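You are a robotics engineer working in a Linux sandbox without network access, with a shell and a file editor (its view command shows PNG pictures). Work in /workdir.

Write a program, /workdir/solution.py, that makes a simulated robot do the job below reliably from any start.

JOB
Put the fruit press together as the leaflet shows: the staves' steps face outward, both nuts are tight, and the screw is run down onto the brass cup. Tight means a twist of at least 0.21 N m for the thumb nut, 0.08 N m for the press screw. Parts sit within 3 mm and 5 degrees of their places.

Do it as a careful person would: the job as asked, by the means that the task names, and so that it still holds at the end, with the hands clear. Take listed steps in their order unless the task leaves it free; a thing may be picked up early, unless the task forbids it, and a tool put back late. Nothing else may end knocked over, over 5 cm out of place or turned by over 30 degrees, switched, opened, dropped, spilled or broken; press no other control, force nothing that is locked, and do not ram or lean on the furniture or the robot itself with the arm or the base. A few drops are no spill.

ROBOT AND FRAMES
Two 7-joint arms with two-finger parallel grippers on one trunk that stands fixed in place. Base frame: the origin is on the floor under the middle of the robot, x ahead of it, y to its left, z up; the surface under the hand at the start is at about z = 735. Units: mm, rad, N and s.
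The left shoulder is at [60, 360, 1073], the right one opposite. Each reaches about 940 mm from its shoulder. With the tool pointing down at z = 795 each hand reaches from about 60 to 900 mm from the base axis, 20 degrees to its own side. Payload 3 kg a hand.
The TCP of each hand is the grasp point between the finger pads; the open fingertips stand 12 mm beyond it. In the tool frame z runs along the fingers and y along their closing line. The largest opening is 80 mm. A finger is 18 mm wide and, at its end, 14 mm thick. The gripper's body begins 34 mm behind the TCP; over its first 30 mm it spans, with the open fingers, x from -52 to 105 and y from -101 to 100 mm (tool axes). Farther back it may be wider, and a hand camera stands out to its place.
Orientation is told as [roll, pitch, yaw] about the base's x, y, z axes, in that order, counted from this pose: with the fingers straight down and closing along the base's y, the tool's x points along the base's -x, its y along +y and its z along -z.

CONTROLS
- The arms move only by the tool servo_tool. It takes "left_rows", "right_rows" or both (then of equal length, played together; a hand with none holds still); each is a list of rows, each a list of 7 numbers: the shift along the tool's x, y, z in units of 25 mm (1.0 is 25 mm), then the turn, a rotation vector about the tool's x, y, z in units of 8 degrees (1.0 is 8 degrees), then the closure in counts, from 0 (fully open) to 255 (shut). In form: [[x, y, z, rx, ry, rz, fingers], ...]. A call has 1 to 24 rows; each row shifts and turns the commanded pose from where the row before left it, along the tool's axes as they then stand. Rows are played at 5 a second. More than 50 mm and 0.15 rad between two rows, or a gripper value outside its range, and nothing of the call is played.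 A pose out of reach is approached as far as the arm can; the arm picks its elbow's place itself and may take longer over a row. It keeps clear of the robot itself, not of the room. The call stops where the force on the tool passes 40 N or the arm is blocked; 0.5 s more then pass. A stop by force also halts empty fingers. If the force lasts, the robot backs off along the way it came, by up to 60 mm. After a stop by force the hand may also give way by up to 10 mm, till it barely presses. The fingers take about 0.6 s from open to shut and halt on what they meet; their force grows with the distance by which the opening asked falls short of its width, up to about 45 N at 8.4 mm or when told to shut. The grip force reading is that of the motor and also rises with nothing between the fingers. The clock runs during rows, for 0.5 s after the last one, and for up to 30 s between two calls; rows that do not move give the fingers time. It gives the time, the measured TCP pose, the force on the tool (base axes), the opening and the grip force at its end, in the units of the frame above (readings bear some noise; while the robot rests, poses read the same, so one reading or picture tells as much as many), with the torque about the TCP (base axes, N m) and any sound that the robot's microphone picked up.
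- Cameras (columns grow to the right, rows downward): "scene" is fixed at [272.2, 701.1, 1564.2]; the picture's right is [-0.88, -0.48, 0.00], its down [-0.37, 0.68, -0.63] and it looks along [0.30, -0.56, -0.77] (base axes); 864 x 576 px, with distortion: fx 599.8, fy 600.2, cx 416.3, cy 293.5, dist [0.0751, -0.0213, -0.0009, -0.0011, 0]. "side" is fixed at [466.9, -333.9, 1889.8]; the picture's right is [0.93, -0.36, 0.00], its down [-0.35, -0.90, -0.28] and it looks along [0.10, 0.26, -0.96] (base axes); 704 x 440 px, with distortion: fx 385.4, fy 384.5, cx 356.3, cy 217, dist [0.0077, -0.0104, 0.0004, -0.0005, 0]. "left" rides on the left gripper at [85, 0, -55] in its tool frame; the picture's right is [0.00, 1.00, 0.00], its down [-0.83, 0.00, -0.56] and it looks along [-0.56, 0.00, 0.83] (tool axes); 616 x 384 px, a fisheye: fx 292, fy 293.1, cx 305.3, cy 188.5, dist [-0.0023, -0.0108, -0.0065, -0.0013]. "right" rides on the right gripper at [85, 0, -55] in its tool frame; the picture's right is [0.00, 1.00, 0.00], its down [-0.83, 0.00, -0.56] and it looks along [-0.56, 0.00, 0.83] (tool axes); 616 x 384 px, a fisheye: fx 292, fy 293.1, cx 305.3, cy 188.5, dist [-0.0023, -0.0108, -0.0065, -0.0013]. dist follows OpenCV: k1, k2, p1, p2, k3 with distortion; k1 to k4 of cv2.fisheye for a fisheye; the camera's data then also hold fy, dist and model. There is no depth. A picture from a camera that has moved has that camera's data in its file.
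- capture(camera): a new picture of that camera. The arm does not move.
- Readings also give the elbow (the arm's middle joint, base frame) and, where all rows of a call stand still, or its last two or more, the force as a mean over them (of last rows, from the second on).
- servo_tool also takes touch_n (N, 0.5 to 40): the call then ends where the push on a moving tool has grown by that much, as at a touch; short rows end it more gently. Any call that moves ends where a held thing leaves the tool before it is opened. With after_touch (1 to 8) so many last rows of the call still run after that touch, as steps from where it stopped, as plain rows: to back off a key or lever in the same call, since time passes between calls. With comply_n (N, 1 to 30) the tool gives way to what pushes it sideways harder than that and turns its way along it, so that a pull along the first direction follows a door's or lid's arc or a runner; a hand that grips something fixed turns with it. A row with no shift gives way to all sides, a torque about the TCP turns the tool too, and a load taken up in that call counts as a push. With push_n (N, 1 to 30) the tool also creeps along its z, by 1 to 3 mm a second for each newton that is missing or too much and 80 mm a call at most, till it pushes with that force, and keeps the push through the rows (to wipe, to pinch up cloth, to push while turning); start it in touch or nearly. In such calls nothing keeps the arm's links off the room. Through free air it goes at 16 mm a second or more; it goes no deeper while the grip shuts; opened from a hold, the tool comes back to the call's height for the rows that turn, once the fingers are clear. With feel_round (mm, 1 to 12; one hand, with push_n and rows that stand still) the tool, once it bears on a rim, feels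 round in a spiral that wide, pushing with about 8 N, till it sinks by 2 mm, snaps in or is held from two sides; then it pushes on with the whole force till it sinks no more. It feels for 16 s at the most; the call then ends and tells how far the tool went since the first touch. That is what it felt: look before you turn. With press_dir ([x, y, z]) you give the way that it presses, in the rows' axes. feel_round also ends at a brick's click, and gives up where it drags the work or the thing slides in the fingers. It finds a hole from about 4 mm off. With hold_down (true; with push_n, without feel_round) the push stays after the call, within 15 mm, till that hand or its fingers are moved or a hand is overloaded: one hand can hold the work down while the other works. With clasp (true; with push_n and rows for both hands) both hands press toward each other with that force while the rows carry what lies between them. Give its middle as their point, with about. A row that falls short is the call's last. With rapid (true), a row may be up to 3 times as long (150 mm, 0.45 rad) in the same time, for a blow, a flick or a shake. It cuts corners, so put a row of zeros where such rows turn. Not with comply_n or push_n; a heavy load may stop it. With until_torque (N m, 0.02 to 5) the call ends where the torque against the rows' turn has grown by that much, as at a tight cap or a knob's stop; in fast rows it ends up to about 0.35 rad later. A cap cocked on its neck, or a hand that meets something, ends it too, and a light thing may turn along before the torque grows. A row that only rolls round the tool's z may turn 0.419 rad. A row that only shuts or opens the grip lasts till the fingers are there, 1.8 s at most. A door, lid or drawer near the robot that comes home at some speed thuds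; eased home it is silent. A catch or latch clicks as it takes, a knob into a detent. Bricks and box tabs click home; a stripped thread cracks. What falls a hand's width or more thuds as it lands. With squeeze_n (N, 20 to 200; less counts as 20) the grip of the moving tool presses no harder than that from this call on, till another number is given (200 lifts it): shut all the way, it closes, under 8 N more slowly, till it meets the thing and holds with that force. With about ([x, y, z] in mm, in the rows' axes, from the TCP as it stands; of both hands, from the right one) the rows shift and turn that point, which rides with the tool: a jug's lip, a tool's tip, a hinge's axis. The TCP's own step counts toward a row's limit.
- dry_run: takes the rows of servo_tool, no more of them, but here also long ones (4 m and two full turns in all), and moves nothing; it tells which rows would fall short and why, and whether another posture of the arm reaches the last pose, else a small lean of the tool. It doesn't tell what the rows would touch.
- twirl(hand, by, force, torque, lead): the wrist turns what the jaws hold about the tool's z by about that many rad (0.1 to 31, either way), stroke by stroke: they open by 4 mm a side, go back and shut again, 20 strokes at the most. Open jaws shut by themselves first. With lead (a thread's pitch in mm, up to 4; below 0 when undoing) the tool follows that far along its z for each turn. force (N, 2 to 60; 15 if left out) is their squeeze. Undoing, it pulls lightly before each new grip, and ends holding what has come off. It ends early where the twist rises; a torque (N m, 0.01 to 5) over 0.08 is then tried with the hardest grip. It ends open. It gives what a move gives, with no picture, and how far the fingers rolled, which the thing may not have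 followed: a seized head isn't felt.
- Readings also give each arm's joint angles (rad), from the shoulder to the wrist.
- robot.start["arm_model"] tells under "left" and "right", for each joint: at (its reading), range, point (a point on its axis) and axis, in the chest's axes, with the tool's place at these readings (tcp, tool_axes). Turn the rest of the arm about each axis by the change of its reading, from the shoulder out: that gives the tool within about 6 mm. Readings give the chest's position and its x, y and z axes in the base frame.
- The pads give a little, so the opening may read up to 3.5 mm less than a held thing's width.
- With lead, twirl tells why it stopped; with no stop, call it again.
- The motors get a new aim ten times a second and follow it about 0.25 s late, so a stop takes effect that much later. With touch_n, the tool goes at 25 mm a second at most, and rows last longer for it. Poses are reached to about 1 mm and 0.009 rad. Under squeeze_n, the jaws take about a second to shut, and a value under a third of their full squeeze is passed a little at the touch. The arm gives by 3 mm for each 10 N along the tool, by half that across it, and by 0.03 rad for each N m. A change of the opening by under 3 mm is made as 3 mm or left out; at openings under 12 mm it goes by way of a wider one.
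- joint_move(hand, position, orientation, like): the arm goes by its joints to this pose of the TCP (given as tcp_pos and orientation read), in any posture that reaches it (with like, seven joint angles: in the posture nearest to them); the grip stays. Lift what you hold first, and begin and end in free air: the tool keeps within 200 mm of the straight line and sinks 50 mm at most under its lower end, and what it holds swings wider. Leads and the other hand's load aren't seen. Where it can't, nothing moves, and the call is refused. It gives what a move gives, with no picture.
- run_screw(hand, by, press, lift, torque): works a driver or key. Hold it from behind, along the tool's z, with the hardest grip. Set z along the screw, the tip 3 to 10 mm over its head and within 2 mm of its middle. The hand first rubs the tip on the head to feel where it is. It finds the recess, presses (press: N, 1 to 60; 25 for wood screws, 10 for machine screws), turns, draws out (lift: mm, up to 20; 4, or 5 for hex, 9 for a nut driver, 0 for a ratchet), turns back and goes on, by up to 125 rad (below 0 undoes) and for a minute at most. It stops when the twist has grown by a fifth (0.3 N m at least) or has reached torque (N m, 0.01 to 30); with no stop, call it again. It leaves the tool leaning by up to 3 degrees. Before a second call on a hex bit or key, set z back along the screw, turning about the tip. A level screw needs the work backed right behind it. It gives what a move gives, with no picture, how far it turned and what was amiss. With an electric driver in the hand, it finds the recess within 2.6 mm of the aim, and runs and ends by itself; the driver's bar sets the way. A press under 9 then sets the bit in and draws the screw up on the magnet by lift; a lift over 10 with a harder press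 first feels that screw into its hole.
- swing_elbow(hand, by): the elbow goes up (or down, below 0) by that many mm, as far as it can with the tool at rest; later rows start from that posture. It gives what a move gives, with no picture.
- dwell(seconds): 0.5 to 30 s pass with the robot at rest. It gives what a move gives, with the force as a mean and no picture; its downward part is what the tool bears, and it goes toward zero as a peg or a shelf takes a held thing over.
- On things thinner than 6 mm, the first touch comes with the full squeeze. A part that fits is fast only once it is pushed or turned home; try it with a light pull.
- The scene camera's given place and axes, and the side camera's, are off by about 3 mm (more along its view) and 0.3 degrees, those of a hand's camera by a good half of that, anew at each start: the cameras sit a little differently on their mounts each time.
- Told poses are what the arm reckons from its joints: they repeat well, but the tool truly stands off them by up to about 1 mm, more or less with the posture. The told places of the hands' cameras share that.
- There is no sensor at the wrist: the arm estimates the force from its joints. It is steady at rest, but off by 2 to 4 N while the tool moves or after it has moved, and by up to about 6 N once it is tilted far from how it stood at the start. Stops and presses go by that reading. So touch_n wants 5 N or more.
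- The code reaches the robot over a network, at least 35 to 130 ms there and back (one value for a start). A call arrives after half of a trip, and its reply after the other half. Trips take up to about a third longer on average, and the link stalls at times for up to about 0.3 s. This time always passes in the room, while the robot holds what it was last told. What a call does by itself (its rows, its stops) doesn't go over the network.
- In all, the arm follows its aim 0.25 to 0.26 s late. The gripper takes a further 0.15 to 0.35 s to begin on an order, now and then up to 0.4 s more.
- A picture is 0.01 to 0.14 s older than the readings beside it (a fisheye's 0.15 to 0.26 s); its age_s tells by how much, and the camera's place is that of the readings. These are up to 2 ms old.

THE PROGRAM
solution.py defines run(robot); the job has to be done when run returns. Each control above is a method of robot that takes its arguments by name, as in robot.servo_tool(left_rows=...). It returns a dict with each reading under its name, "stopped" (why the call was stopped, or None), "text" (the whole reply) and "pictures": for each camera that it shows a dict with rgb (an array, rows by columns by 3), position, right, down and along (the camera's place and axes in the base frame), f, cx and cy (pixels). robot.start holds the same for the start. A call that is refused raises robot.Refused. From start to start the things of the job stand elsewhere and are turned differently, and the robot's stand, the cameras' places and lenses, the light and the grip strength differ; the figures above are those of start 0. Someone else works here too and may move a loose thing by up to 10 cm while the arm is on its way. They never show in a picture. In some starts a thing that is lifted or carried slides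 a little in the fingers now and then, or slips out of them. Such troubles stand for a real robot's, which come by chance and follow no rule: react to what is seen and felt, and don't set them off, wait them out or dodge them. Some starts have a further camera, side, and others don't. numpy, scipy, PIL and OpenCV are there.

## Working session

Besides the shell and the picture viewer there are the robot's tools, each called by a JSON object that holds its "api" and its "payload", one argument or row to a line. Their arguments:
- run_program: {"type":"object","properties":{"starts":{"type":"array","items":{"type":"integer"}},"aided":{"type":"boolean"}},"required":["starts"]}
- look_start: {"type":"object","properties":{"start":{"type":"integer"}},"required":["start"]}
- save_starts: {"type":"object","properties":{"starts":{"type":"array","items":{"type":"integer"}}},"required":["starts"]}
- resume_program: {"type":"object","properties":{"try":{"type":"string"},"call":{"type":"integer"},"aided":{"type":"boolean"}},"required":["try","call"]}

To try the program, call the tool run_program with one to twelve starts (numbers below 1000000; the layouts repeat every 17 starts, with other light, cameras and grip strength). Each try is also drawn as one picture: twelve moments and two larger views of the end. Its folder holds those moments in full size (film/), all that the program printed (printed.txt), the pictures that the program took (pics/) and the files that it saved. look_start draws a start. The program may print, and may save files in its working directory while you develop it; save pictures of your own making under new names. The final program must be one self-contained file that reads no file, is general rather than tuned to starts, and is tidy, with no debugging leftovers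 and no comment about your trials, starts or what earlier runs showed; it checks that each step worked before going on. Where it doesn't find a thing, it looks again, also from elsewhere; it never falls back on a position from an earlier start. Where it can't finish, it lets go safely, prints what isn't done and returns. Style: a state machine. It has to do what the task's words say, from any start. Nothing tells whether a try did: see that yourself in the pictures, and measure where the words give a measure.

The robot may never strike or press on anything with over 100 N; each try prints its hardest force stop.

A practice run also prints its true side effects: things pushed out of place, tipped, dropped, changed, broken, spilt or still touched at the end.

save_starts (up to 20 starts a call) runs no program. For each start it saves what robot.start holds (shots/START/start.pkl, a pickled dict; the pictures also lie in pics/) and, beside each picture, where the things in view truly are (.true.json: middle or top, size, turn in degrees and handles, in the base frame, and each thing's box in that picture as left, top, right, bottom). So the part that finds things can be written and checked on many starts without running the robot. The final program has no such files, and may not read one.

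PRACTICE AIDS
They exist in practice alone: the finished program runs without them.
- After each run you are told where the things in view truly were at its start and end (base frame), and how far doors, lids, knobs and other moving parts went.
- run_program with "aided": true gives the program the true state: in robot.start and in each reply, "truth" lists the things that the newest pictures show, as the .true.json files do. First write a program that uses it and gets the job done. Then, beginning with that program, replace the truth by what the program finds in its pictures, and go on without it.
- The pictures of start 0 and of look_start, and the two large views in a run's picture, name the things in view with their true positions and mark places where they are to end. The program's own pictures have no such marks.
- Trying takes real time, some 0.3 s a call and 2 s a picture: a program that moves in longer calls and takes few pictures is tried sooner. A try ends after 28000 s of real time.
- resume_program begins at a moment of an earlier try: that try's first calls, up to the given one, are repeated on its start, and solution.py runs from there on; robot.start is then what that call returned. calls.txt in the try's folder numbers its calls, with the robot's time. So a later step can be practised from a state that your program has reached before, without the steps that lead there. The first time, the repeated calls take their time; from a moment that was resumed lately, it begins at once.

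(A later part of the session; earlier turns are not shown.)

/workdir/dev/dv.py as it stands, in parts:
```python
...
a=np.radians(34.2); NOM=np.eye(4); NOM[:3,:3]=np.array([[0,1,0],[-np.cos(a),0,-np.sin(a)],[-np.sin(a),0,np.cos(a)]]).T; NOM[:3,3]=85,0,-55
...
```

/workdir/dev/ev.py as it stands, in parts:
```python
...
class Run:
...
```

{"api": "run_program", "payload": {
  "starts": [51,39,41,45,47,48,49,50,35,44,46,53]
}}

```text
start 51: the program ran to its end; ended at 990 s after 408 calls; force stops 0; side effects: none; picture: runs/022_start51/film.png
truly, at the start (base frame, mm): press base middle [581.0, -112.0, 837.0], turned 177.0 degrees; stave middle [487.0, 129.0, 793.0], turned -93.0 degrees; stave middle [485.0, 78.0, 793.0], turned -93.0 degrees; stave middle [529.0, 127.0, 793.0], turned -93.0 degrees; stave middle [527.0, 76.0, 793.0], turned -93.0 degrees; stave middle [571.0, 125.0, 793.0], turned -93.0 degrees; stave middle [568.0, 74.0, 793.0], turned -93.0 degrees; stave middle [613.0, 123.0, 793.0], turned -93.0 degrees; stave middle [610.0, 72.0, 793.0], turned -93.0 degrees; stave middle [655.0, 121.0, 793.0], turned -93.0 degrees; stave middle [652.0, 69.0, 793.0], turned -93.0 degrees; wide hoop middle [578.0, 395.0, 743.0], turned 106.0 degrees; narrow hoop middle [853.0, 285.0, 743.0], turned 122.0 degrees; pressing plate middle [505.0, -325.0, 771.0], turned -95.0 degrees; thrust cup middle [610.0, -289.0, 743.0], turned -116.0 degrees; press beam middle [754.0, -402.0, 748.0], turned -72.0 degrees
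truly, at the end (base frame, mm): press base middle [580.0, -112.0, 837.0], turned 177.0 degrees; stave middle [550.0, -75.0, 830.0], turned -147.0 degrees; stave middle [632.0, -142.0, 830.0], turned 69.0 degrees; stave middle [526.0, -136.0, 830.0], turned -75.0 degrees; stave middle [610.0, -169.0, 830.0], turned 33.0 degrees; stave middle [576.0, -178.0, 830.0], turned -3.0 degrees; stave middle [528.0, -101.0, 830.0], turned -111.0 degrees; stave middle [615.0, -79.0, 830.0], turned 141.0 degrees; stave middle [583.0, -66.0, 830.0], turned 177.0 degrees; stave middle [634.0, -108.0, 830.0], turned 105.0 degrees; stave middle [544.0, -165.0, 830.0], turned -39.0 degrees; wide hoop middle [580.0, -123.0, 806.0], turned -93.0 degrees; narrow hoop middle [581.0, -123.0, 870.0], turned 87.0 degrees; pressing plate middle [581.0, -121.0, 834.0], turned -108.0 degrees; thrust cup middle [582.0, -120.0, 866.0], turned -159.0 degrees; press beam middle [579.0, -121.0, 920.0], turned 177.0 degrees
The nut is tight: 0.44 N m
The nut is tight: 0.42 N m
The screw is tight: 0.34 N m
The press is put together
time 990.0 cpu 87

start 39: the program ran to its end; ended at 1148 s after 463 calls; force stops 0; side effects: none; picture: runs/022_start39/film.png
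truly, at the start (base frame, mm): press base middle [590.0, -163.0, 837.0], turned -83.0 degrees; stave middle [485.0, 73.0, 793.0], turned -92.0 degrees; stave middle [483.0, 21.0, 793.0], turned -92.0 degrees; stave middle [527.0, 71.0, 793.0], turned -92.0 degrees; stave middle [525.0, 19.0, 793.0], turned -92.0 degrees; stave middle [569.0, 69.0, 793.0], turned -92.0 degrees; stave middle [567.0, 17.0, 793.0], turned -92.0 degrees; stave middle [611.0, 67.0, 793.0], turned -92.0 degrees; stave middle [609.0, 15.0, 793.0], turned -92.0 degrees; stave middle [653.0, 66.0, 793.0], turned -92.0 degrees; stave middle [651.0, 14.0, 793.0], turned -92.0 degrees; wide hoop middle [436.0, 257.0, 743.0], turned -98.0 degrees; narrow hoop middle [622.0, 246.0, 743.0], turned -77.0 degrees; pressing plate middle [367.0, -371.0, 771.0], turned 178.0 degrees; thrust cup middle [494.0, -506.0, 743.0], turned 21.0 degrees; press beam middle [711.0, -484.0, 748.0], turned 87.0 degrees
truly, at the end (base frame, mm): press base middle [590.0, -163.0, 837.0], turned -83.0 degrees; stave middle [589.0, -217.0, 830.0], turned -11.0 degrees; stave middle [649.0, -189.0, 830.0], turned 62.0 degrees; stave middle [623.0, -212.0, 830.0], turned 25.0 degrees; stave middle [551.0, -135.0, 830.0], turned -119.0 degrees; stave middle [559.0, -200.0, 830.0], turned -47.0 degrees; stave middle [544.0, -169.0, 830.0], turned -83.0 degrees; stave middle [576.0, -111.0, 830.0], turned -154.0 degrees; stave middle [640.0, -124.0, 830.0], turned 133.0 degrees; stave middle [655.0, -155.0, 830.0], turned 97.0 degrees; stave middle [610.0, -107.0, 830.0], turned 169.0 degrees; wide hoop middle [601.0, -162.0, 806.0], turned -173.0 degrees; narrow hoop middle [600.0, -162.0, 870.0], turned -173.0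 degrees; pressing plate middle [600.0, -161.0, 834.0], turned -165.0 degrees; thrust cup middle [600.0, -160.0, 866.0], turned 48.0 degrees; press beam middle [599.0, -162.0, 920.0], turned 97.0 degrees
The nut is tight: 0.62 N m
The nut is tight: 0.46 N m
The screw is tight: 0.30 N m
The press is put together
time 1148.1 cpu 88

start 41: the program ran to its end; ended at 295 s after 156 calls; force stops 0; side effects: none; picture: runs/022_start41/film.png
truly, at the start (base frame, mm): press base middle [569.0, 60.0, 837.0], turned -88.0 degrees; stave middle [380.0, 321.0, 793.0], turned -105.0 degrees; stave middle [367.0, 270.0, 793.0], turned -105.0 degrees; stave middle [421.0, 310.0, 793.0], turned -105.0 degrees; stave middle [407.0, 260.0, 793.0], turned -105.0 degrees; stave middle [461.0, 299.0, 793.0], turned -105.0 degrees; stave middle [448.0, 249.0, 793.0], turned -105.0 degrees; stave middle [502.0, 288.0, 793.0], turned -105.0 degrees; stave middle [488.0, 238.0, 793.0], turned -105.0 degrees; stave middle [542.0, 277.0, 793.0], turned -105.0 degrees; stave middle [529.0, 227.0, 793.0], turned -105.0 degrees; wide hoop middle [430.0, 527.0, 743.0], turned -101.0 degrees; narrow hoop middle [719.0, 452.0, 743.0], turned -1.0 degrees; pressing plate middle [434.0, -147.0, 771.0], turned 159.0 degrees; thrust cup middle [581.0, -123.0, 743.0], turned -115.0 degrees; press beam middle [676.0, -212.0, 748.0], turned 81.0 degrees
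truly, at the end (base frame, mm): press base middle [569.0, 60.0, 837.0], turned -88.0 degrees; stave middle [534.0, 92.0, 830.0], turned -125.0 degrees; stave middle [535.0, 27.0, 830.0], turned -53.0 degrees; stave middle [626.0, 29.0, 830.0], turned 56.0 degrees; stave middle [407.0, 260.0, 793.0], turned -105.0 degrees; stave middle [461.0, 299.0, 793.0], turned -107.0 degrees; stave middle [448.0, 249.0, 793.0], turned -105.0 degrees; stave middle [635.0, 62.0, 830.0], turned 92.0 degrees; stave middle [431.0, 293.0, 774.0], turned 13.0 degrees; stave middle [543.0, 277.0, 793.0], turned -105.0 degrees; stave middle [523.0, 59.0, 830.0], turned -88.0 degrees; wide hoop middle [430.0, 527.0, 743.0], turned -101.0 degrees; narrow hoop middle [719.0, 452.0, 743.0], turned -1.0 degrees; pressing plate middle [434.0, -147.0, 771.0], turned 159.0 degrees; thrust cup middle [581.0, -123.0, 743.0], turned -115.0 degrees; press beam middle [676.0, -212.0, 748.0], turned 81.0 degrees
CARRY: the stave has slipped out of the fingers
The stave is not seen
The stave is not seen
The stave is not seen
Not done: stave, wide hoop, narrow hoop, plate, cup, beam, nut, screw
time 295.0 cpu 77

start 45: the program ran to its end; ended at 1276 s after 582 calls; force stops 0; side effects: none; picture: runs/022_start45/film.png
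truly, at the start (base frame, mm): press base middle [516.0, 9.0, 837.0], turned -90.0 degrees; stave middle [406.0, 231.0, 793.0], turned -90.0 degrees; stave middle [406.0, 179.0, 793.0], turned -90.0 degrees; stave middle [448.0, 231.0, 793.0], turned -90.0 degrees; stave middle [448.0, 179.0, 793.0], turned -90.0 degrees; stave middle [490.0, 231.0, 793.0], turned -90.0 degrees; stave middle [490.0, 179.0, 793.0], turned -90.0 degrees; stave middle [532.0, 231.0, 793.0], turned -90.0 degrees; stave middle [532.0, 179.0, 793.0], turned -90.0 degrees; stave middle [574.0, 231.0, 793.0], turned -90.0 degrees; stave middle [574.0, 179.0, 793.0], turned -90.0 degrees; wide hoop middle [438.0, 417.0, 743.0], turned -28.0 degrees; narrow hoop middle [753.0, 315.0, 743.0], turned -120.0 degrees; pressing plate middle [378.0, -210.0, 771.0], turned 169.0 degrees; thrust cup middle [551.0, -192.0, 743.0], turned 103.0 degrees; press beam middle [684.0, -289.0, 748.0], turned 93.0 degrees
truly, at the end (base frame, mm): press base middle [515.0, 9.0, 837.0], turned -91.0 degrees; stave middle [479.0, -24.0, 830.0], turned -56.0 degrees; stave middle [543.0, 61.0, 830.0], turned 161.0 degrees; stave middle [509.0, 62.0, 830.0], turned -163.0 degrees; stave middle [571.0, 40.0, 830.0], turned 125.0 degrees; stave middle [581.0, 8.0, 830.0], turned 89.0 degrees; stave middle [470.0, 10.0, 830.0], turned -91.0 degrees; stave middle [480.0, 42.0, 830.0], turned -126.0 degrees; stave middle [507.0, -45.0, 830.0], turned -19.0 degrees; stave middle [570.0, -25.0, 830.0], turned 53.0 degrees; stave middle [542.0, -45.0, 830.0], turned 17.0 degrees; wide hoop middle [525.0, 7.0, 806.0], turned 178.0 degrees; narrow hoop middle [525.0, 8.0, 870.0], turned 179.0 degrees; pressing plate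 middle [524.0, 8.0, 834.0], turned 148.0 degrees; thrust cup middle [525.0, 8.0, 866.0], turned 22.0 degrees; press beam middle [526.0, 9.0, 920.0], turned 89.0 degrees
CARRY: the stave has slipped out of the fingers
Found the stave again
The nut is tight: 0.45 N m
The nut is tight: 0.40 N m
The screw is tight: 0.32 N m
The press is put together
time 1275.9 cpu 88

start 47: the program ran to its end; ended at 1173 s after 470 calls; force stops 0; side effects: none; picture: runs/022_start47/film.png
truly, at the start (base frame, mm): press base middle [494.0, -49.0, 837.0], turned -85.0 degrees; stave middle [426.0, 183.0, 793.0], turned -89.0 degrees; stave middle [427.0, 131.0, 793.0], turned -89.0 degrees; stave middle [468.0, 184.0, 793.0], turned -89.0 degrees; stave middle [469.0, 132.0, 793.0], turned -89.0 degrees; stave middle [510.0, 184.0, 793.0], turned -89.0 degrees; stave middle [511.0, 132.0, 793.0], turned -89.0 degrees; stave middle [551.0, 185.0, 793.0], turned -89.0 degrees; stave middle [553.0, 133.0, 793.0], turned -89.0 degrees; stave middle [593.0, 186.0, 793.0], turned -89.0 degrees; stave middle [595.0, 134.0, 793.0], turned -89.0 degrees; wide hoop middle [460.0, 310.0, 743.0], turned 171.0 degrees; narrow hoop middle [791.0, 334.0, 743.0], turned -44.0 degrees; pressing plate middle [421.0, -270.0, 771.0], turned 177.0 degrees; thrust cup middle [692.0, -239.0, 743.0], turned -116.0 degrees; press beam middle [710.0, -414.0, 748.0], turned -112.0 degrees
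truly, at the end (base frame, mm): press base middle [494.0, -49.0, 837.0], turned -86.0 degrees; stave middle [546.0, -12.0, 830.0], turned 130.0 degrees; stave middle [491.0, -102.0, 830.0], turned -14.0 degrees; stave middle [483.0, 3.0, 830.0], turned -158.0 degrees; stave middle [516.0, 6.0, 830.0], turned 166.0 degrees; stave middle [456.0, -19.0, 830.0], turned -121.0 degrees; stave middle [448.0, -52.0, 830.0], turned -86.0 degrees; stave middle [551.0, -77.0, 830.0], turned 59.0 degrees; stave middle [461.0, -84.0, 830.0], turned -51.0 degrees; stave middle [559.0, -44.0, 830.0], turned 95.0 degrees; stave middle [525.0, -100.0, 830.0], turned 22.0 degrees; wide hoop middle [505.0, -49.0, 806.0], turned 4.0 degrees; narrow hoop middle [505.0, -49.0, 870.0], turned 4.0 degrees; pressing plate middle [503.0, -47.0, 834.0], turned -134.0 degrees; thrust cup middle [503.0, -47.0, 866.0], turned -121.0 degrees; press beam middle [504.0, -48.0, 920.0], turned -86.0 degrees
REACH: the plate is not where it was
Found the plate again
The nut is tight: 0.65 N m
The nut is tight: 0.55 N m
The screw is tight: 1.00 N m
The press is put together
time 1173.2 cpu 92

start 48: the program ran to its end; ended at 1199 s after 513 calls; force stops 0; side effects: none; picture: runs/022_start48/film.png
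truly, at the start (base frame, mm): press base middle [648.0, -95.0, 837.0], turned -87.0 degrees; stave middle [581.0, 124.0, 793.0], turned -89.0 degrees; stave middle [582.0, 72.0, 793.0], turned -89.0 degrees; stave middle [623.0, 125.0, 793.0], turned -89.0 degrees; stave middle [624.0, 73.0, 793.0], turned -89.0 degrees; stave middle [665.0, 125.0, 793.0], turned -89.0 degrees; stave middle [666.0, 73.0, 793.0], turned -89.0 degrees; stave middle [707.0, 126.0, 793.0], turned -89.0 degrees; stave middle [708.0, 74.0, 793.0], turned -89.0 degrees; stave middle [749.0, 127.0, 793.0], turned -89.0 degrees; stave middle [750.0, 75.0, 793.0], turned -89.0 degrees; wide hoop middle [531.0, 318.0, 743.0], turned 72.0 degrees; narrow hoop middle [770.0, 262.0, 743.0], turned -5.0 degrees; pressing plate middle [516.0, -301.0, 771.0], turned -2.0 degrees; thrust cup middle [471.0, -86.0, 743.0], turned -43.0 degrees; press beam middle [794.0, -369.0, 748.0], turned -105.0 degrees
truly, at the end (base frame, mm): press base middle [648.0, -95.0, 837.0], turned -87.0 degrees; stave middle [678.0, -146.0, 830.0], turned 21.0 degrees; stave middle [705.0, -124.0, 830.0], turned 58.0 degrees; stave middle [638.0, -42.0, 830.0], turned -159.0 degrees; stave middle [614.0, -129.0, 830.0], turned -51.0 degrees; stave middle [611.0, -64.0, 830.0], turned -123.0 degrees; stave middle [643.0, -148.0, 830.0], turned -15.0 degrees; stave middle [713.0, -91.0, 830.0], turned 93.0 degrees; stave middle [701.0, -59.0, 830.0], turned 129.0 degrees; stave middle [602.0, -97.0, 830.0], turned -87.0 degrees; stave middle [672.0, -40.0, 830.0], turned 165.0 degrees; wide hoop middle [658.0, -94.0, 806.0], turned 3.0 degrees; narrow hoop middle [658.0, -94.0, 870.0], turned 3.0 degrees; pressing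 plate middle [658.0, -93.0, 834.0], turned 61.0 degrees; thrust cup middle [659.0, -93.0, 866.0], turned 148.0 degrees; press beam middle [658.0, -94.0, 920.0], turned -87.0 degrees
CARRY: the cup has slipped out of the fingers
Found the cup again
CARRY: the beam has slipped out of the fingers
Found the beam again
The nut is tight: 0.44 N m
ALIGN: the nut has slid in the fingers
The nut is tight: 0.48 N m
The screw is tight: 0.30 N m
The press is put together
time 1199.0 cpu 96

start 49: the program ran to its end; ended at 1249 s after 534 calls; force stops 0; side effects: none; picture: runs/022_start49/film.png
truly, at the start (base frame, mm): press base middle [438.0, -50.0, 837.0], turned -90.0 degrees; stave middle [382.0, 172.0, 793.0], turned -86.0 degrees; stave middle [385.0, 120.0, 793.0], turned -86.0 degrees; stave middle [424.0, 174.0, 793.0], turned -86.0 degrees; stave middle [427.0, 122.0, 793.0], turned -86.0 degrees; stave middle [466.0, 177.0, 793.0], turned -86.0 degrees; stave middle [469.0, 125.0, 793.0], turned -86.0 degrees; stave middle [508.0, 180.0, 793.0], turned -86.0 degrees; stave middle [511.0, 128.0, 793.0], turned -86.0 degrees; stave middle [549.0, 182.0, 793.0], turned -86.0 degrees; stave middle [553.0, 130.0, 793.0], turned -86.0 degrees; wide hoop middle [355.0, 368.0, 743.0], turned 160.0 degrees; narrow hoop middle [627.0, 328.0, 743.0], turned -167.0 degrees; pressing plate middle [342.0, -258.0, 771.0], turned -94.0 degrees; thrust cup middle [475.0, -512.0, 743.0], turned -126.0 degrees; press beam middle [578.0, -339.0, 748.0], turned -77.0 degrees
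truly, at the end (base frame, mm): press base middle [438.0, -50.0, 837.0], turned -90.0 degrees; stave middle [430.0, -103.0, 830.0], turned -18.0 degrees; stave middle [465.0, 3.0, 830.0], turned 162.0 degrees; stave middle [465.0, -103.0, 830.0], turned 18.0 degrees; stave middle [392.0, -50.0, 830.0], turned -90.0 degrees; stave middle [403.0, -17.0, 830.0], turned -125.0 degrees; stave middle [493.0, -17.0, 830.0], turned 125.0 degrees; stave middle [493.0, -83.0, 830.0], turned 55.0 degrees; stave middle [403.0, -83.0, 830.0], turned -54.0 degrees; stave middle [503.0, -50.0, 830.0], turned 90.0 degrees; stave middle [430.0, 3.0, 830.0], turned -162.0 degrees; wide hoop middle [449.0, -51.0, 806.0], turned 0.0 degrees; narrow hoop middle [448.0, -51.0, 870.0], turned 0.0 degrees; pressing plate middle [450.0, -50.0, 834.0], turned -115.0 degrees; thrust cup middle [450.0, -51.0, 866.0], turned -107.0 degrees; press beam middle [448.0, -49.0, 920.0], turned -90.0 degrees
REACH: the nut is not where it was
SEARCH: the right arm was stopped on its way
Found the nut again
The nut is tight: 0.46 N m
The nut is tight: 0.33 N m
The screw is tight: 0.77 N m
The press is put together
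time 1249.2 cpu 89

start 50: the program ran to its end; ended at 1239 s after 524 calls; force stops 0; side effects: none; picture: runs/022_start50/film.png
truly, at the start (base frame, mm): press base middle [583.0, -85.0, 837.0], turned -88.0 degrees; stave middle [440.0, 151.0, 793.0], turned -89.0 degrees; stave middle [441.0, 99.0, 793.0], turned -89.0 degrees; stave middle [482.0, 152.0, 793.0], turned -89.0 degrees; stave middle [483.0, 100.0, 793.0], turned -89.0 degrees; stave middle [524.0, 153.0, 793.0], turned -89.0 degrees; stave middle [525.0, 101.0, 793.0], turned -89.0 degrees; stave middle [566.0, 153.0, 793.0], turned -89.0 degrees; stave middle [567.0, 101.0, 793.0], turned -89.0 degrees; stave middle [608.0, 154.0, 793.0], turned -89.0 degrees; stave middle [609.0, 102.0, 793.0], turned -89.0 degrees; wide hoop middle [409.0, 309.0, 743.0], turned 14.0 degrees; narrow hoop middle [757.0, 260.0, 743.0], turned 39.0 degrees; pressing plate middle [506.0, -310.0, 771.0], turned 51.0 degrees; thrust cup middle [365.0, -198.0, 743.0], turned 160.0 degrees; press beam middle [757.0, -449.0, 748.0], turned 51.0 degrees
truly, at the end (base frame, mm): press base middle [583.0, -86.0, 837.0], turned -88.0 degrees; stave middle [637.0, -51.0, 830.0], turned 128.0 degrees; stave middle [609.0, -32.0, 830.0], turned 164.0 degrees; stave middle [574.0, -33.0, 830.0], turned -160.0 degrees; stave middle [578.0, -139.0, 830.0], turned -16.0 degrees; stave middle [611.0, -138.0, 830.0], turned 20.0 degrees; stave middle [547.0, -54.0, 830.0], turned -124.0 degrees; stave middle [649.0, -83.0, 830.0], turned 92.0 degrees; stave middle [549.0, -119.0, 830.0], turned -52.0 degrees; stave middle [639.0, -117.0, 830.0], turned 56.0 degrees; stave middle [537.0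, -87.0, 830.0], turned -89.0 degrees; wide hoop middle [592.0, -86.0, 806.0], turned 2.0 degrees; narrow hoop middle [593.0, -86.0, 870.0], turned 2.0 degrees; pressing plate middle [594.0, -87.0, 834.0], turned 63.0 degrees; thrust cup middle [594.0, -87.0, 866.0], turned 151.0 degrees; press beam middle [594.0, -86.0, 920.0], turned 92.0 degrees
The nut is tight: 0.63 N m
GRASP: the nut is not where it was
Found the nut again
The nut is tight: 0.39 N m
The screw is tight: 0.86 N m
The press is put together
time 1238.7 cpu 97

start 35: the program ran to its end; ended at 1205 s after 506 calls; force stops 0; side effects: none; picture: runs/022_start35/film.png
truly, at the start (base frame, mm): press base middle [623.0, -189.0, 837.0], turned -91.0 degrees; stave middle [506.0, 31.0, 793.0], turned -90.0 degrees; stave middle [506.0, -21.0, 793.0], turned -90.0 degrees; stave middle [548.0, 31.0, 793.0], turned -90.0 degrees; stave middle [548.0, -21.0, 793.0], turned -90.0 degrees; stave middle [590.0, 31.0, 793.0], turned -90.0 degrees; stave middle [590.0, -21.0, 793.0], turned -90.0 degrees; stave middle [632.0, 31.0, 793.0], turned -90.0 degrees; stave middle [632.0, -21.0, 793.0], turned -90.0 degrees; stave middle [674.0, 31.0, 793.0], turned -90.0 degrees; stave middle [674.0, -21.0, 793.0], turned -90.0 degrees; wide hoop middle [495.0, 165.0, 743.0], turned -50.0 degrees; narrow hoop middle [719.0, 208.0, 743.0], turned 122.0 degrees; pressing plate middle [669.0, -406.0, 771.0], turned -153.0 degrees; thrust cup middle [442.0, -542.0, 743.0], turned 97.0 degrees; press beam middle [892.0, -484.0, 748.0], turned -16.0 degrees
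truly, at the end (base frame, mm): press base middle [623.0, -189.0, 837.0], turned -92.0 degrees; stave middle [648.0, -243.0, 830.0], turned 17.0 degrees; stave middle [589.0, -155.0, 830.0], turned -127.0 degrees; stave middle [677.0, -223.0, 830.0], turned 52.0 degrees; stave middle [652.0, -137.0, 830.0], turned 160.0 degrees; stave middle [689.0, -191.0, 830.0], turned 89.0 degrees; stave middle [679.0, -158.0, 830.0], turned 124.0 degrees; stave middle [577.0, -188.0, 830.0], turned -91.0 degrees; stave middle [587.0, -221.0, 830.0], turned -56.0 degrees; stave middle [617.0, -136.0, 830.0], turned -163.0 degrees; stave middle [615.0, -242.0, 830.0], turned -19.0 degrees; wide hoop middle [633.0, -190.0, 806.0], turned -2.0 degrees; narrow hoop middle [635.0, -190.0, 870.0], turned 179.0 degrees; pressing plate middle [632.0, -189.0, 834.0], turned -80.0 degrees; thrust cup middle [632.0, -190.0, 866.0], turned -154.0 degrees; press beam middle [633.0, -189.0, 920.0], turned -92.0 degrees
CARRY: the stave has slipped out of the fingers
Found the stave again
CARRY: the wide hoop has slipped out of the fingers
Found the wide hoop again
The nut is tight: 0.62 N m
The nut is tight: 0.40 N m
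The screw is tight: 0.38 N m
The press is put together
time 1205.2 cpu 88

start 44: the program ran to its end; ended at 1193 s after 500 calls; force stops 0; side effects: none; picture: runs/022_start44/film.png
truly, at the start (base frame, mm): press base middle [638.0, 69.0, 837.0], turned -89.0 degrees; stave middle [567.0, 292.0, 793.0], turned -89.0 degrees; stave middle [568.0, 240.0, 793.0], turned -89.0 degrees; stave middle [609.0, 293.0, 793.0], turned -89.0 degrees; stave middle [610.0, 241.0, 793.0], turned -89.0 degrees; stave middle [651.0, 294.0, 793.0], turned -89.0 degrees; stave middle [652.0, 242.0, 793.0], turned -89.0 degrees; stave middle [693.0, 295.0, 793.0], turned -89.0 degrees; stave middle [694.0, 243.0, 793.0], turned -89.0 degrees; stave middle [735.0, 296.0, 793.0], turned -89.0 degrees; stave middle [736.0, 244.0, 793.0], turned -89.0 degrees; wide hoop middle [537.0, 463.0, 743.0], turned 1.0 degrees; narrow hoop middle [783.0, 443.0, 743.0], turned -76.0 degrees; pressing plate middle [605.0, -150.0, 771.0], turned 146.0 degrees; thrust cup middle [821.0, 20.0, 743.0], turned -36.0 degrees; press beam middle [841.0, -220.0, 748.0], turned -4.0 degrees
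truly, at the end (base frame, mm): press base middle [638.0, 69.0, 837.0], turned -89.0 degrees; stave middle [631.0, 121.0, 830.0], turned -161.0 degrees; stave middle [665.0, 122.0, 830.0], turned 163.0 degrees; stave middle [694.0, 37.0, 830.0], turned 55.0 degrees; stave middle [632.0, 15.0, 830.0], turned -17.0 degrees; stave middle [666.0, 16.0, 830.0], turned 18.0 degrees; stave middle [603.0, 35.0, 830.0], turned -54.0 degrees; stave middle [704.0, 69.0, 830.0], turned 91.0 degrees; stave middle [593.0, 68.0, 830.0], turned -89.0 degrees; stave middle [603.0, 100.0, 830.0], turned -125.0 degrees; stave middle [693.0, 102.0, 830.0], turned 127.0 degrees; wide hoop middle [650.0, 68.0, 806.0], turned -179.0 degrees; narrow hoop middle [649.0, 68.0, 870.0], turned -179.0 degrees; pressing plate middle [649.0, 69.0, 834.0], turned -173.0 degrees; thrust cup middle [649.0, 68.0, 866.0], turned 125.0 degrees; press beam middle [648.0, 69.0, 920.0], turned 91.0 degrees
The nut is tight: 0.61 N m
The nut is tight: 0.45 N m
The screw is tight: 0.31 N m
The press is put together
time 1192.9 cpu 89

start 46: the program ran to its end; ended at 1160 s after 446 calls; force stops 0; side effects: none; picture: runs/022_start46/film.png
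truly, at the start (base frame, mm): press base middle [654.0, -160.0, 837.0], turned 169.0 degrees; stave middle [572.0, 128.0, 793.0], turned -93.0 degrees; stave middle [570.0, 76.0, 793.0], turned -93.0 degrees; stave middle [614.0, 126.0, 793.0], turned -93.0 degrees; stave middle [612.0, 74.0, 793.0], turned -93.0 degrees; stave middle [656.0, 124.0, 793.0], turned -93.0 degrees; stave middle [654.0, 72.0, 793.0], turned -93.0 degrees; stave middle [698.0, 122.0, 793.0], turned -93.0 degrees; stave middle [696.0, 71.0, 793.0], turned -93.0 degrees; stave middle [740.0, 121.0, 793.0], turned -93.0 degrees; stave middle [738.0, 69.0, 793.0], turned -93.0 degrees; wide hoop middle [555.0, 310.0, 743.0], turned 65.0 degrees; narrow hoop middle [889.0, 227.0, 743.0], turned 125.0 degrees; pressing plate middle [552.0, -494.0, 771.0], turned 74.0 degrees; thrust cup middle [470.0, -130.0, 743.0], turned -108.0 degrees; press beam middle [838.0, -214.0, 748.0], turned -84.0 degrees
truly, at the end (base frame, mm): press base middle [654.0, -160.0, 837.0], turned 169.0 degrees; stave middle [692.0, -131.0, 830.0], turned 134.0 degrees; stave middle [676.0, -220.0, 830.0], turned 25.0 degrees; stave middle [642.0, -225.0, 830.0], turned -11.0 degrees; stave middle [701.0, -197.0, 830.0], turned 61.0 degrees; stave middle [597.0, -176.0, 830.0], turned -83.0 degrees; stave middle [611.0, -208.0, 830.0], turned -46.0 degrees; stave middle [663.0, -115.0, 830.0], turned 169.0 degrees; stave middle [708.0, -163.0, 830.0], turned 97.0 degrees; stave middle [629.0, -119.0, 830.0], turned -155.0 degrees; stave middle [603.0, -142.0, 830.0], turned -119.0 degrees; wide hoop middle [653.0, -169.0, 806.0], turned -101.0 degrees; narrow hoop middle [651.0, -171.0, 870.0], turned 79.0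 degrees; pressing plate middle [653.0, -169.0, 834.0], turned 73.0 degrees; thrust cup middle [653.0, -169.0, 866.0], turned -99.0 degrees; press beam middle [652.0, -169.0, 920.0], turned 169.0 degrees
ALIGN: the beam has slid in the fingers
The nut is tight: 0.46 N m
The nut is tight: 0.45 N m
The screw is tight: 0.36 N m
The press is put together
time 1159.7 cpu 99

start 53: the program ran to its end; ended at 1191 s after 558 calls; force stops 0; side effects: none; picture: runs/022_start53/film.png
truly, at the start (base frame, mm): press base middle [664.0, -75.0, 837.0], turned -10.0 degrees; stave middle [502.0, 175.0, 793.0], turned -89.0 degrees; stave middle [503.0, 123.0, 793.0], turned -89.0 degrees; stave middle [544.0, 176.0, 793.0], turned -89.0 degrees; stave middle [545.0, 124.0, 793.0], turned -89.0 degrees; stave middle [586.0, 176.0, 793.0], turned -89.0 degrees; stave middle [587.0, 124.0, 793.0], turned -89.0 degrees; stave middle [628.0, 177.0, 793.0], turned -89.0 degrees; stave middle [629.0, 125.0, 793.0], turned -89.0 degrees; stave middle [670.0, 177.0, 793.0], turned -89.0 degrees; stave middle [671.0, 125.0, 793.0], turned -89.0 degrees; wide hoop middle [525.0, 331.0, 743.0], turned -39.0 degrees; narrow hoop middle [807.0, 207.0, 743.0], turned -64.0 degrees; pressing plate middle [461.0, -318.0, 771.0], turned -85.0 degrees; thrust cup middle [465.0, -179.0, 743.0], turned 159.0 degrees; press beam middle [698.0, -426.0, 748.0], turned -80.0 degrees
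truly, at the end (base frame, mm): press base middle [664.0, -75.0, 837.0], turned -10.0 degrees; stave middle [675.0, -10.0, 830.0], turned 170.0 degrees; stave middle [705.0, -26.0, 830.0], turned 134.0 degrees; stave middle [611.0, -73.0, 830.0], turned -82.0 degrees; stave middle [715.0, -91.0, 830.0], turned 63.0 degrees; stave middle [656.0, -120.0, 830.0], turned -10.0 degrees; stave middle [626.0, -104.0, 830.0], turned -45.0 degrees; stave middle [721.0, -57.0, 830.0], turned 98.0 degrees; stave middle [617.0, -39.0, 830.0], turned -118.0 degrees; stave middle [690.0, -115.0, 830.0], turned 26.0 degrees; stave middle [641.0, -15.0, 830.0], turned -154.0 degrees; wide hoop middle [667.0, -66.0, 806.0], turned 80.0 degrees; narrow hoop middle [666.0, -66.0, 870.0], turned -100.0 degrees; pressing plate middle [666.0, -65.0, 834.0], turned 5.0 degrees; thrust cup middle [667.0, -65.0, 866.0], turned 120.0 degrees; press beam middle [666.0, -65.0, 920.0], turned 170.0 degrees
ALIGN: the wide hoop has slid in the fingers
The nut is tight: 0.35 N m
The nut is tight: 0.42 N m
The screw is tight: 0.81 N m
The press is put together
time 1190.6 cpu 87
```

```bash
cd /workdir; grep -B6 -A30 slipped runs/022_start41/log.txt | cut -c1-200 | head -50; grep -B6 -A6 "stopped on its way" runs/022_start49/log.txt | cut -c1-320; for r in 45 48 35; do grep -B3 slipped runs/022_start$r/log.txt | grep -v "^CARRY"| cut -c1-170; done
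```

```text
  #113 t227 l 11 touch_n=8 [491.9 241.9 840.4 -104.9 0.1 -9.9] F[0.8 -1.9 2.1] Tz -0.17 w 24.4  
    @114 stave m0.61 [-0.0 0.2 0.0 0.0 0.0 0.1] -> [488.4 238.1 743.0 165.5]
  #115 t228 l 1  [491.9 241.9 840.4 -104.9 0.1 -9.9] F[0.8 -1.9 2.3] Tz -0.17 w 7.3  
CARRY after #115 cpu 61
  #116 t229 l 4  [492.2 242.7 863.9 -104.8 0.1 -9.9] F[0.6 -1.1 1.1] Tz -0.14 w 7.3  
  #117 t231 l 19  [499.2 221.6 930.0 -96.9 -0.1 -9.7] F[2.2 -0.5 2.8] Tz -0.17 w 0.0  stopped in row 5 (left hand): the held thing left the tool
  !!! the stave has slipped out of the fingers
RECOVER after #117 cpu 61
  #118 t232 l 1  [499.0 221.4 929.9 -97.0 -0.1 -9.7] F[1.8 -0.8 2.3] Tz -0.15 w 23.9  
  #119 t233 l 5  [499.6 221.3 974.9 -97.0 0.0 -9.7] F[1.9 -1.5 1.0] Tz -0.08 w 23.9  
SEARCH after #119 cpu 61
  #120 t236 l 13  [400.1 248.6 1015.5 -17.9 -0.0 10.0] F[2.7 -2.4 0.4] Tz -0.12 w 79.6  
  #122 t239 l 10  [408.8 210.1 1015.2 41.8 0.2 10.1] F[1.1 -1.8 2.8] Tz -0.17 w 79.6  
  #124 t243 l 17  [430.1 275.7 1014.4 -77.9 -0.1 9.8] F[1.1 -1.9 1.1] Tz 0.01 w 79.6  
    @125 rack m0.73 [-0.2 -0.2 0.0 0.0 0.0 -0.0] -> [454.5 274.0 735.0 165.0]
    @125 stave m0.17 [0.0 -0.0 0.0 -0.0 0.0 -0.0] -> [495.6 218.0 833.1 173.1]
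SEARCH after #125 cpu 63
  #126 t248 l 12  [400.1 560.3 1130.2 -0.2 -0.1 0.0] F[0.6 -1.9 1.5] Tz -0.02 w 79.6  
  #127 t251 l 13  [625.3 429.6 1110.3 -14.7 0.2 10.0] F[2.2 -1.9 0.8] Tz -0.21 w 79.6  
  #130 t253 l 7  [404.8 431.1 1129.0 -15.3 0.1 14.6] F[2.1 -0.3 2.2] Tz 0.05 w 79.6  
  #133 t256 l 9  [406.0 149.8 1130.3 -15.1 0.1 15.3] F[0.2 -1.3 2.4] Tz -0.08 w 79.6  
  #136 t258 l 7  [625.2 150.8 1109.5 -14.8 -0.0 10.0] F[0.4 -2.2 2.0] Tz -0.24 w 79.6  
SEARCH after #138 cpu 70
  #139 t267 l 13  [400.0 560.2 1129.3 -0.2 0.0 0.0] F[2.4 -3.4 1.7] Tz -0.18 w 79.6  
  #140 t270 r 8  [400.6 -561.1 1129.9 0.1 -0.1 -0.1] F[0.5 0.0 0.6] Tz -0.03 w 27.9  
  #141 t273 l 13  [590.7 431.9 1110.2 30.2 -0.3 10.0] F[1.2 -0.1 1.4] Tz 0.12 w 79.6  
  #144 t275 l 7  [369.8 429.6 1129.8 30.1 0.1 15.0] F[-0.2 -1.6 0.2] Tz -0.02 w 79.6  
  #147 t277 l 9  [369.2 149.9 1130.6 30.1 0.1 15.0] F[1.4 -1.9 3.7] Tz -0.13 w 79.6  
  #150 t279 l 7  [590.6 149.6 1109.0 29.9 -0.0 10.1] F[0.6 -1.7 2.6] Tz 0.06 w 79.6  
SET_DOWN after #152 cpu 77
GIVE_UP after #152 cpu 77
  #153 t288 l 1  [590.5 149.6 1109.1 29.9 0.0 10.1] F[0.5 -1.5 2.6] Tz 0.06 w 24.6  
  #154 t290 l 5  [590.6 149.8 1155.0 29.9 -0.0 10.0] F[1.7 -1.7 1.9] Tz -0.1 w 24.6  
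  #155 t293 l 13  [399.5 560.0 1130.0 -0.1 0.0 0.0] F[1.0 -0.5 2.1] Tz -0.03 w 24.6  
  #156 t295 r 8  [400.1 -560.1 1129.8 0.0 0.1 -0.2] F[-3.2 -0.3 2.3] Tz 0.29 w 27.9  
RECOVER after #287 cpu 80
  #288 t545 r 1  [317.1 -442.4 793.0 29.4 0.2 -0.1] F[0.7 1.4 -0.3] Tz -0.1 w 46.0 q3 131 
  #289 t547 r 5  [316.8 -442.9 838.4 29.3 0.2 -0.1] F[0.7 1.8 0.2] Tz 0.08 w 46.0 q3 76 
SEARCH after #289 cpu 80
  #290 t548 r 9  [302.5 -437.9 867.6 21.5 0.1 1.9] F[-0.7 1.9 -1.0] Tz -0.04 w 79.8 q3 91 right hand out of reach, approached as far as the arm can: row 2 (row 2: joint 4 at its end (1 is at the shoulder); short by 25.0 mm and 0.105 rad)
  #291 t549 r 8  [301.1 -438.0 870.6 20.5 0.2 1.9] F[-0.1 3.0 -1.6] Tz 0.0 w 79.8 q3 91 right hand out of reach, approached as far as the arm can: row 1 (row 1: joint 2, 4 at its end (1 is at the shoulder); short by 25.0 mm and 0.105 rad)
  !!! the right arm was stopped on its way
RECOVER after #291 cpu 80
  #292 t551 r 1  [300.8 -437.7 871.1 20.5 0.2 1.9] F[0.0 2.6 -1.5] Tz 0.0 w 46.0 q3 91 
  #293 t552 r 5  [300.9 -437.9 916.5 20.5 0.2 1.9] F[-0.9 2.1 -1.1] Tz -0.04 w 46.0 q3 77 
SEARCH after #293 cpu 80
  #294 t555 r 8  [400.8 -560.1 1129.8 0.2 0.1 -0.1] F[0.0 1.8 -1.1] Tz 0.03 w 46.0 q3 55 
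  #295 t558 r joint_move position=[400.0, -560.0, 1130.0] orientation=[0, 0, 0] like=[-0.5, -0.4, 0, 2.4, 0, 1.1, -0.5] [399.8 -559.8 1130.1 -0.0 -0.1 -0.1] F[0.6 1.9 0.0] Tz -0.02 w 46.0  
  #147 t285 l 1  [576.6 231.0 838.6 90.1 -0.2 -0.3] F[-0.9 -0.7 0.1] Tz 0.05 w 7.2  
  #148 t286 l 4  [576.6 231.2 862.1 90.1 -0.2 -0.3] F[-0.1 0.5 -0.2] Tz 0.12 w 0.0  stopped in row 4 (left hand): the held thing left the tool
  !!! the stave has slipped out of the fingers
  #256 t475 r 4  [469.6 -87.2 774.6 30.1 0.4 -10.1] F[-0.6 -0.7 -0.7] Tz 0.12 w 35.4  
  #257 t476 r 24  [477.4 -86.5 842.2 34.1 0.3 -10.0] F[-0.5 1.2 0.4] Tz -0.04 w 0.0  stopped in row 4 (right hand): the held thing left the tool
  !!! the cup has slipped out of the fingers
--
  #290 t535 r 4  [794.1 -368.3 776.9 74.8 0.1 -0.2] F[-0.3 0.6 -3.9] Tz 0.01 w 30.0  
  #291 t536 r 17  [794.2 -368.0 832.1 74.8 0.0 -0.2] F[0.2 -0.9 0.3] Tz 0.01 w 0.0  stopped in row 3 (right hand): the held thing left the tool
  !!! the beam has slipped out of the fingers
  #151 t305 r 4  [508.9 25.2 863.5 89.9 0.0 -9.9] F[-0.4 -0.4 -3.5] Tz 0.05 w 7.2  
  #152 t306 r 24  [508.4 25.6 912.5 89.9 -0.1 -9.9] F[-0.3 -2.1 -2.1] Tz 0.1 w 0.0  stopped in row 3 (right hand): the held thing left the tool
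  !!! the stave has slipped out of the fingers
--
  #222 t427 r 4  [441.9 229.1 774.8 129.9 0.2 19.8] F[-1.0 -2.0 -2.7] Tz 0.16 w 9.8  
  #223 t428 r 24  [450.0 196.4 854.3 133.4 0.0 19.9] F[-1.9 -0.4 -0.8] Tz 0.18 w 0.0  stopped in row 4 (right hand): the held thing left the tool
  !!! the wide hoop has slipped out of the fingers
```

```bash
cd /workdir/dev; python3 - <<'EOF'
from ev import *
R=Run('022_start41')
c=[c for c in R.D['checks'] if c[1]=='SEARCH'][0]
ns=[n for n in sorted(R.looks) if n>c[0]][:3]; print(ns)
ims=[cv2.resize(cv2.imread(R.pic[n])[:300,130:490],None,fx=1.6,fy=1.6,interpolation=cv2.INTER_CUBIC) for n in ns]
cv2.imwrite('/workdir/out/a.png',np.hstack(ims))
EOF
```

```text
[121, 123, 125]
```

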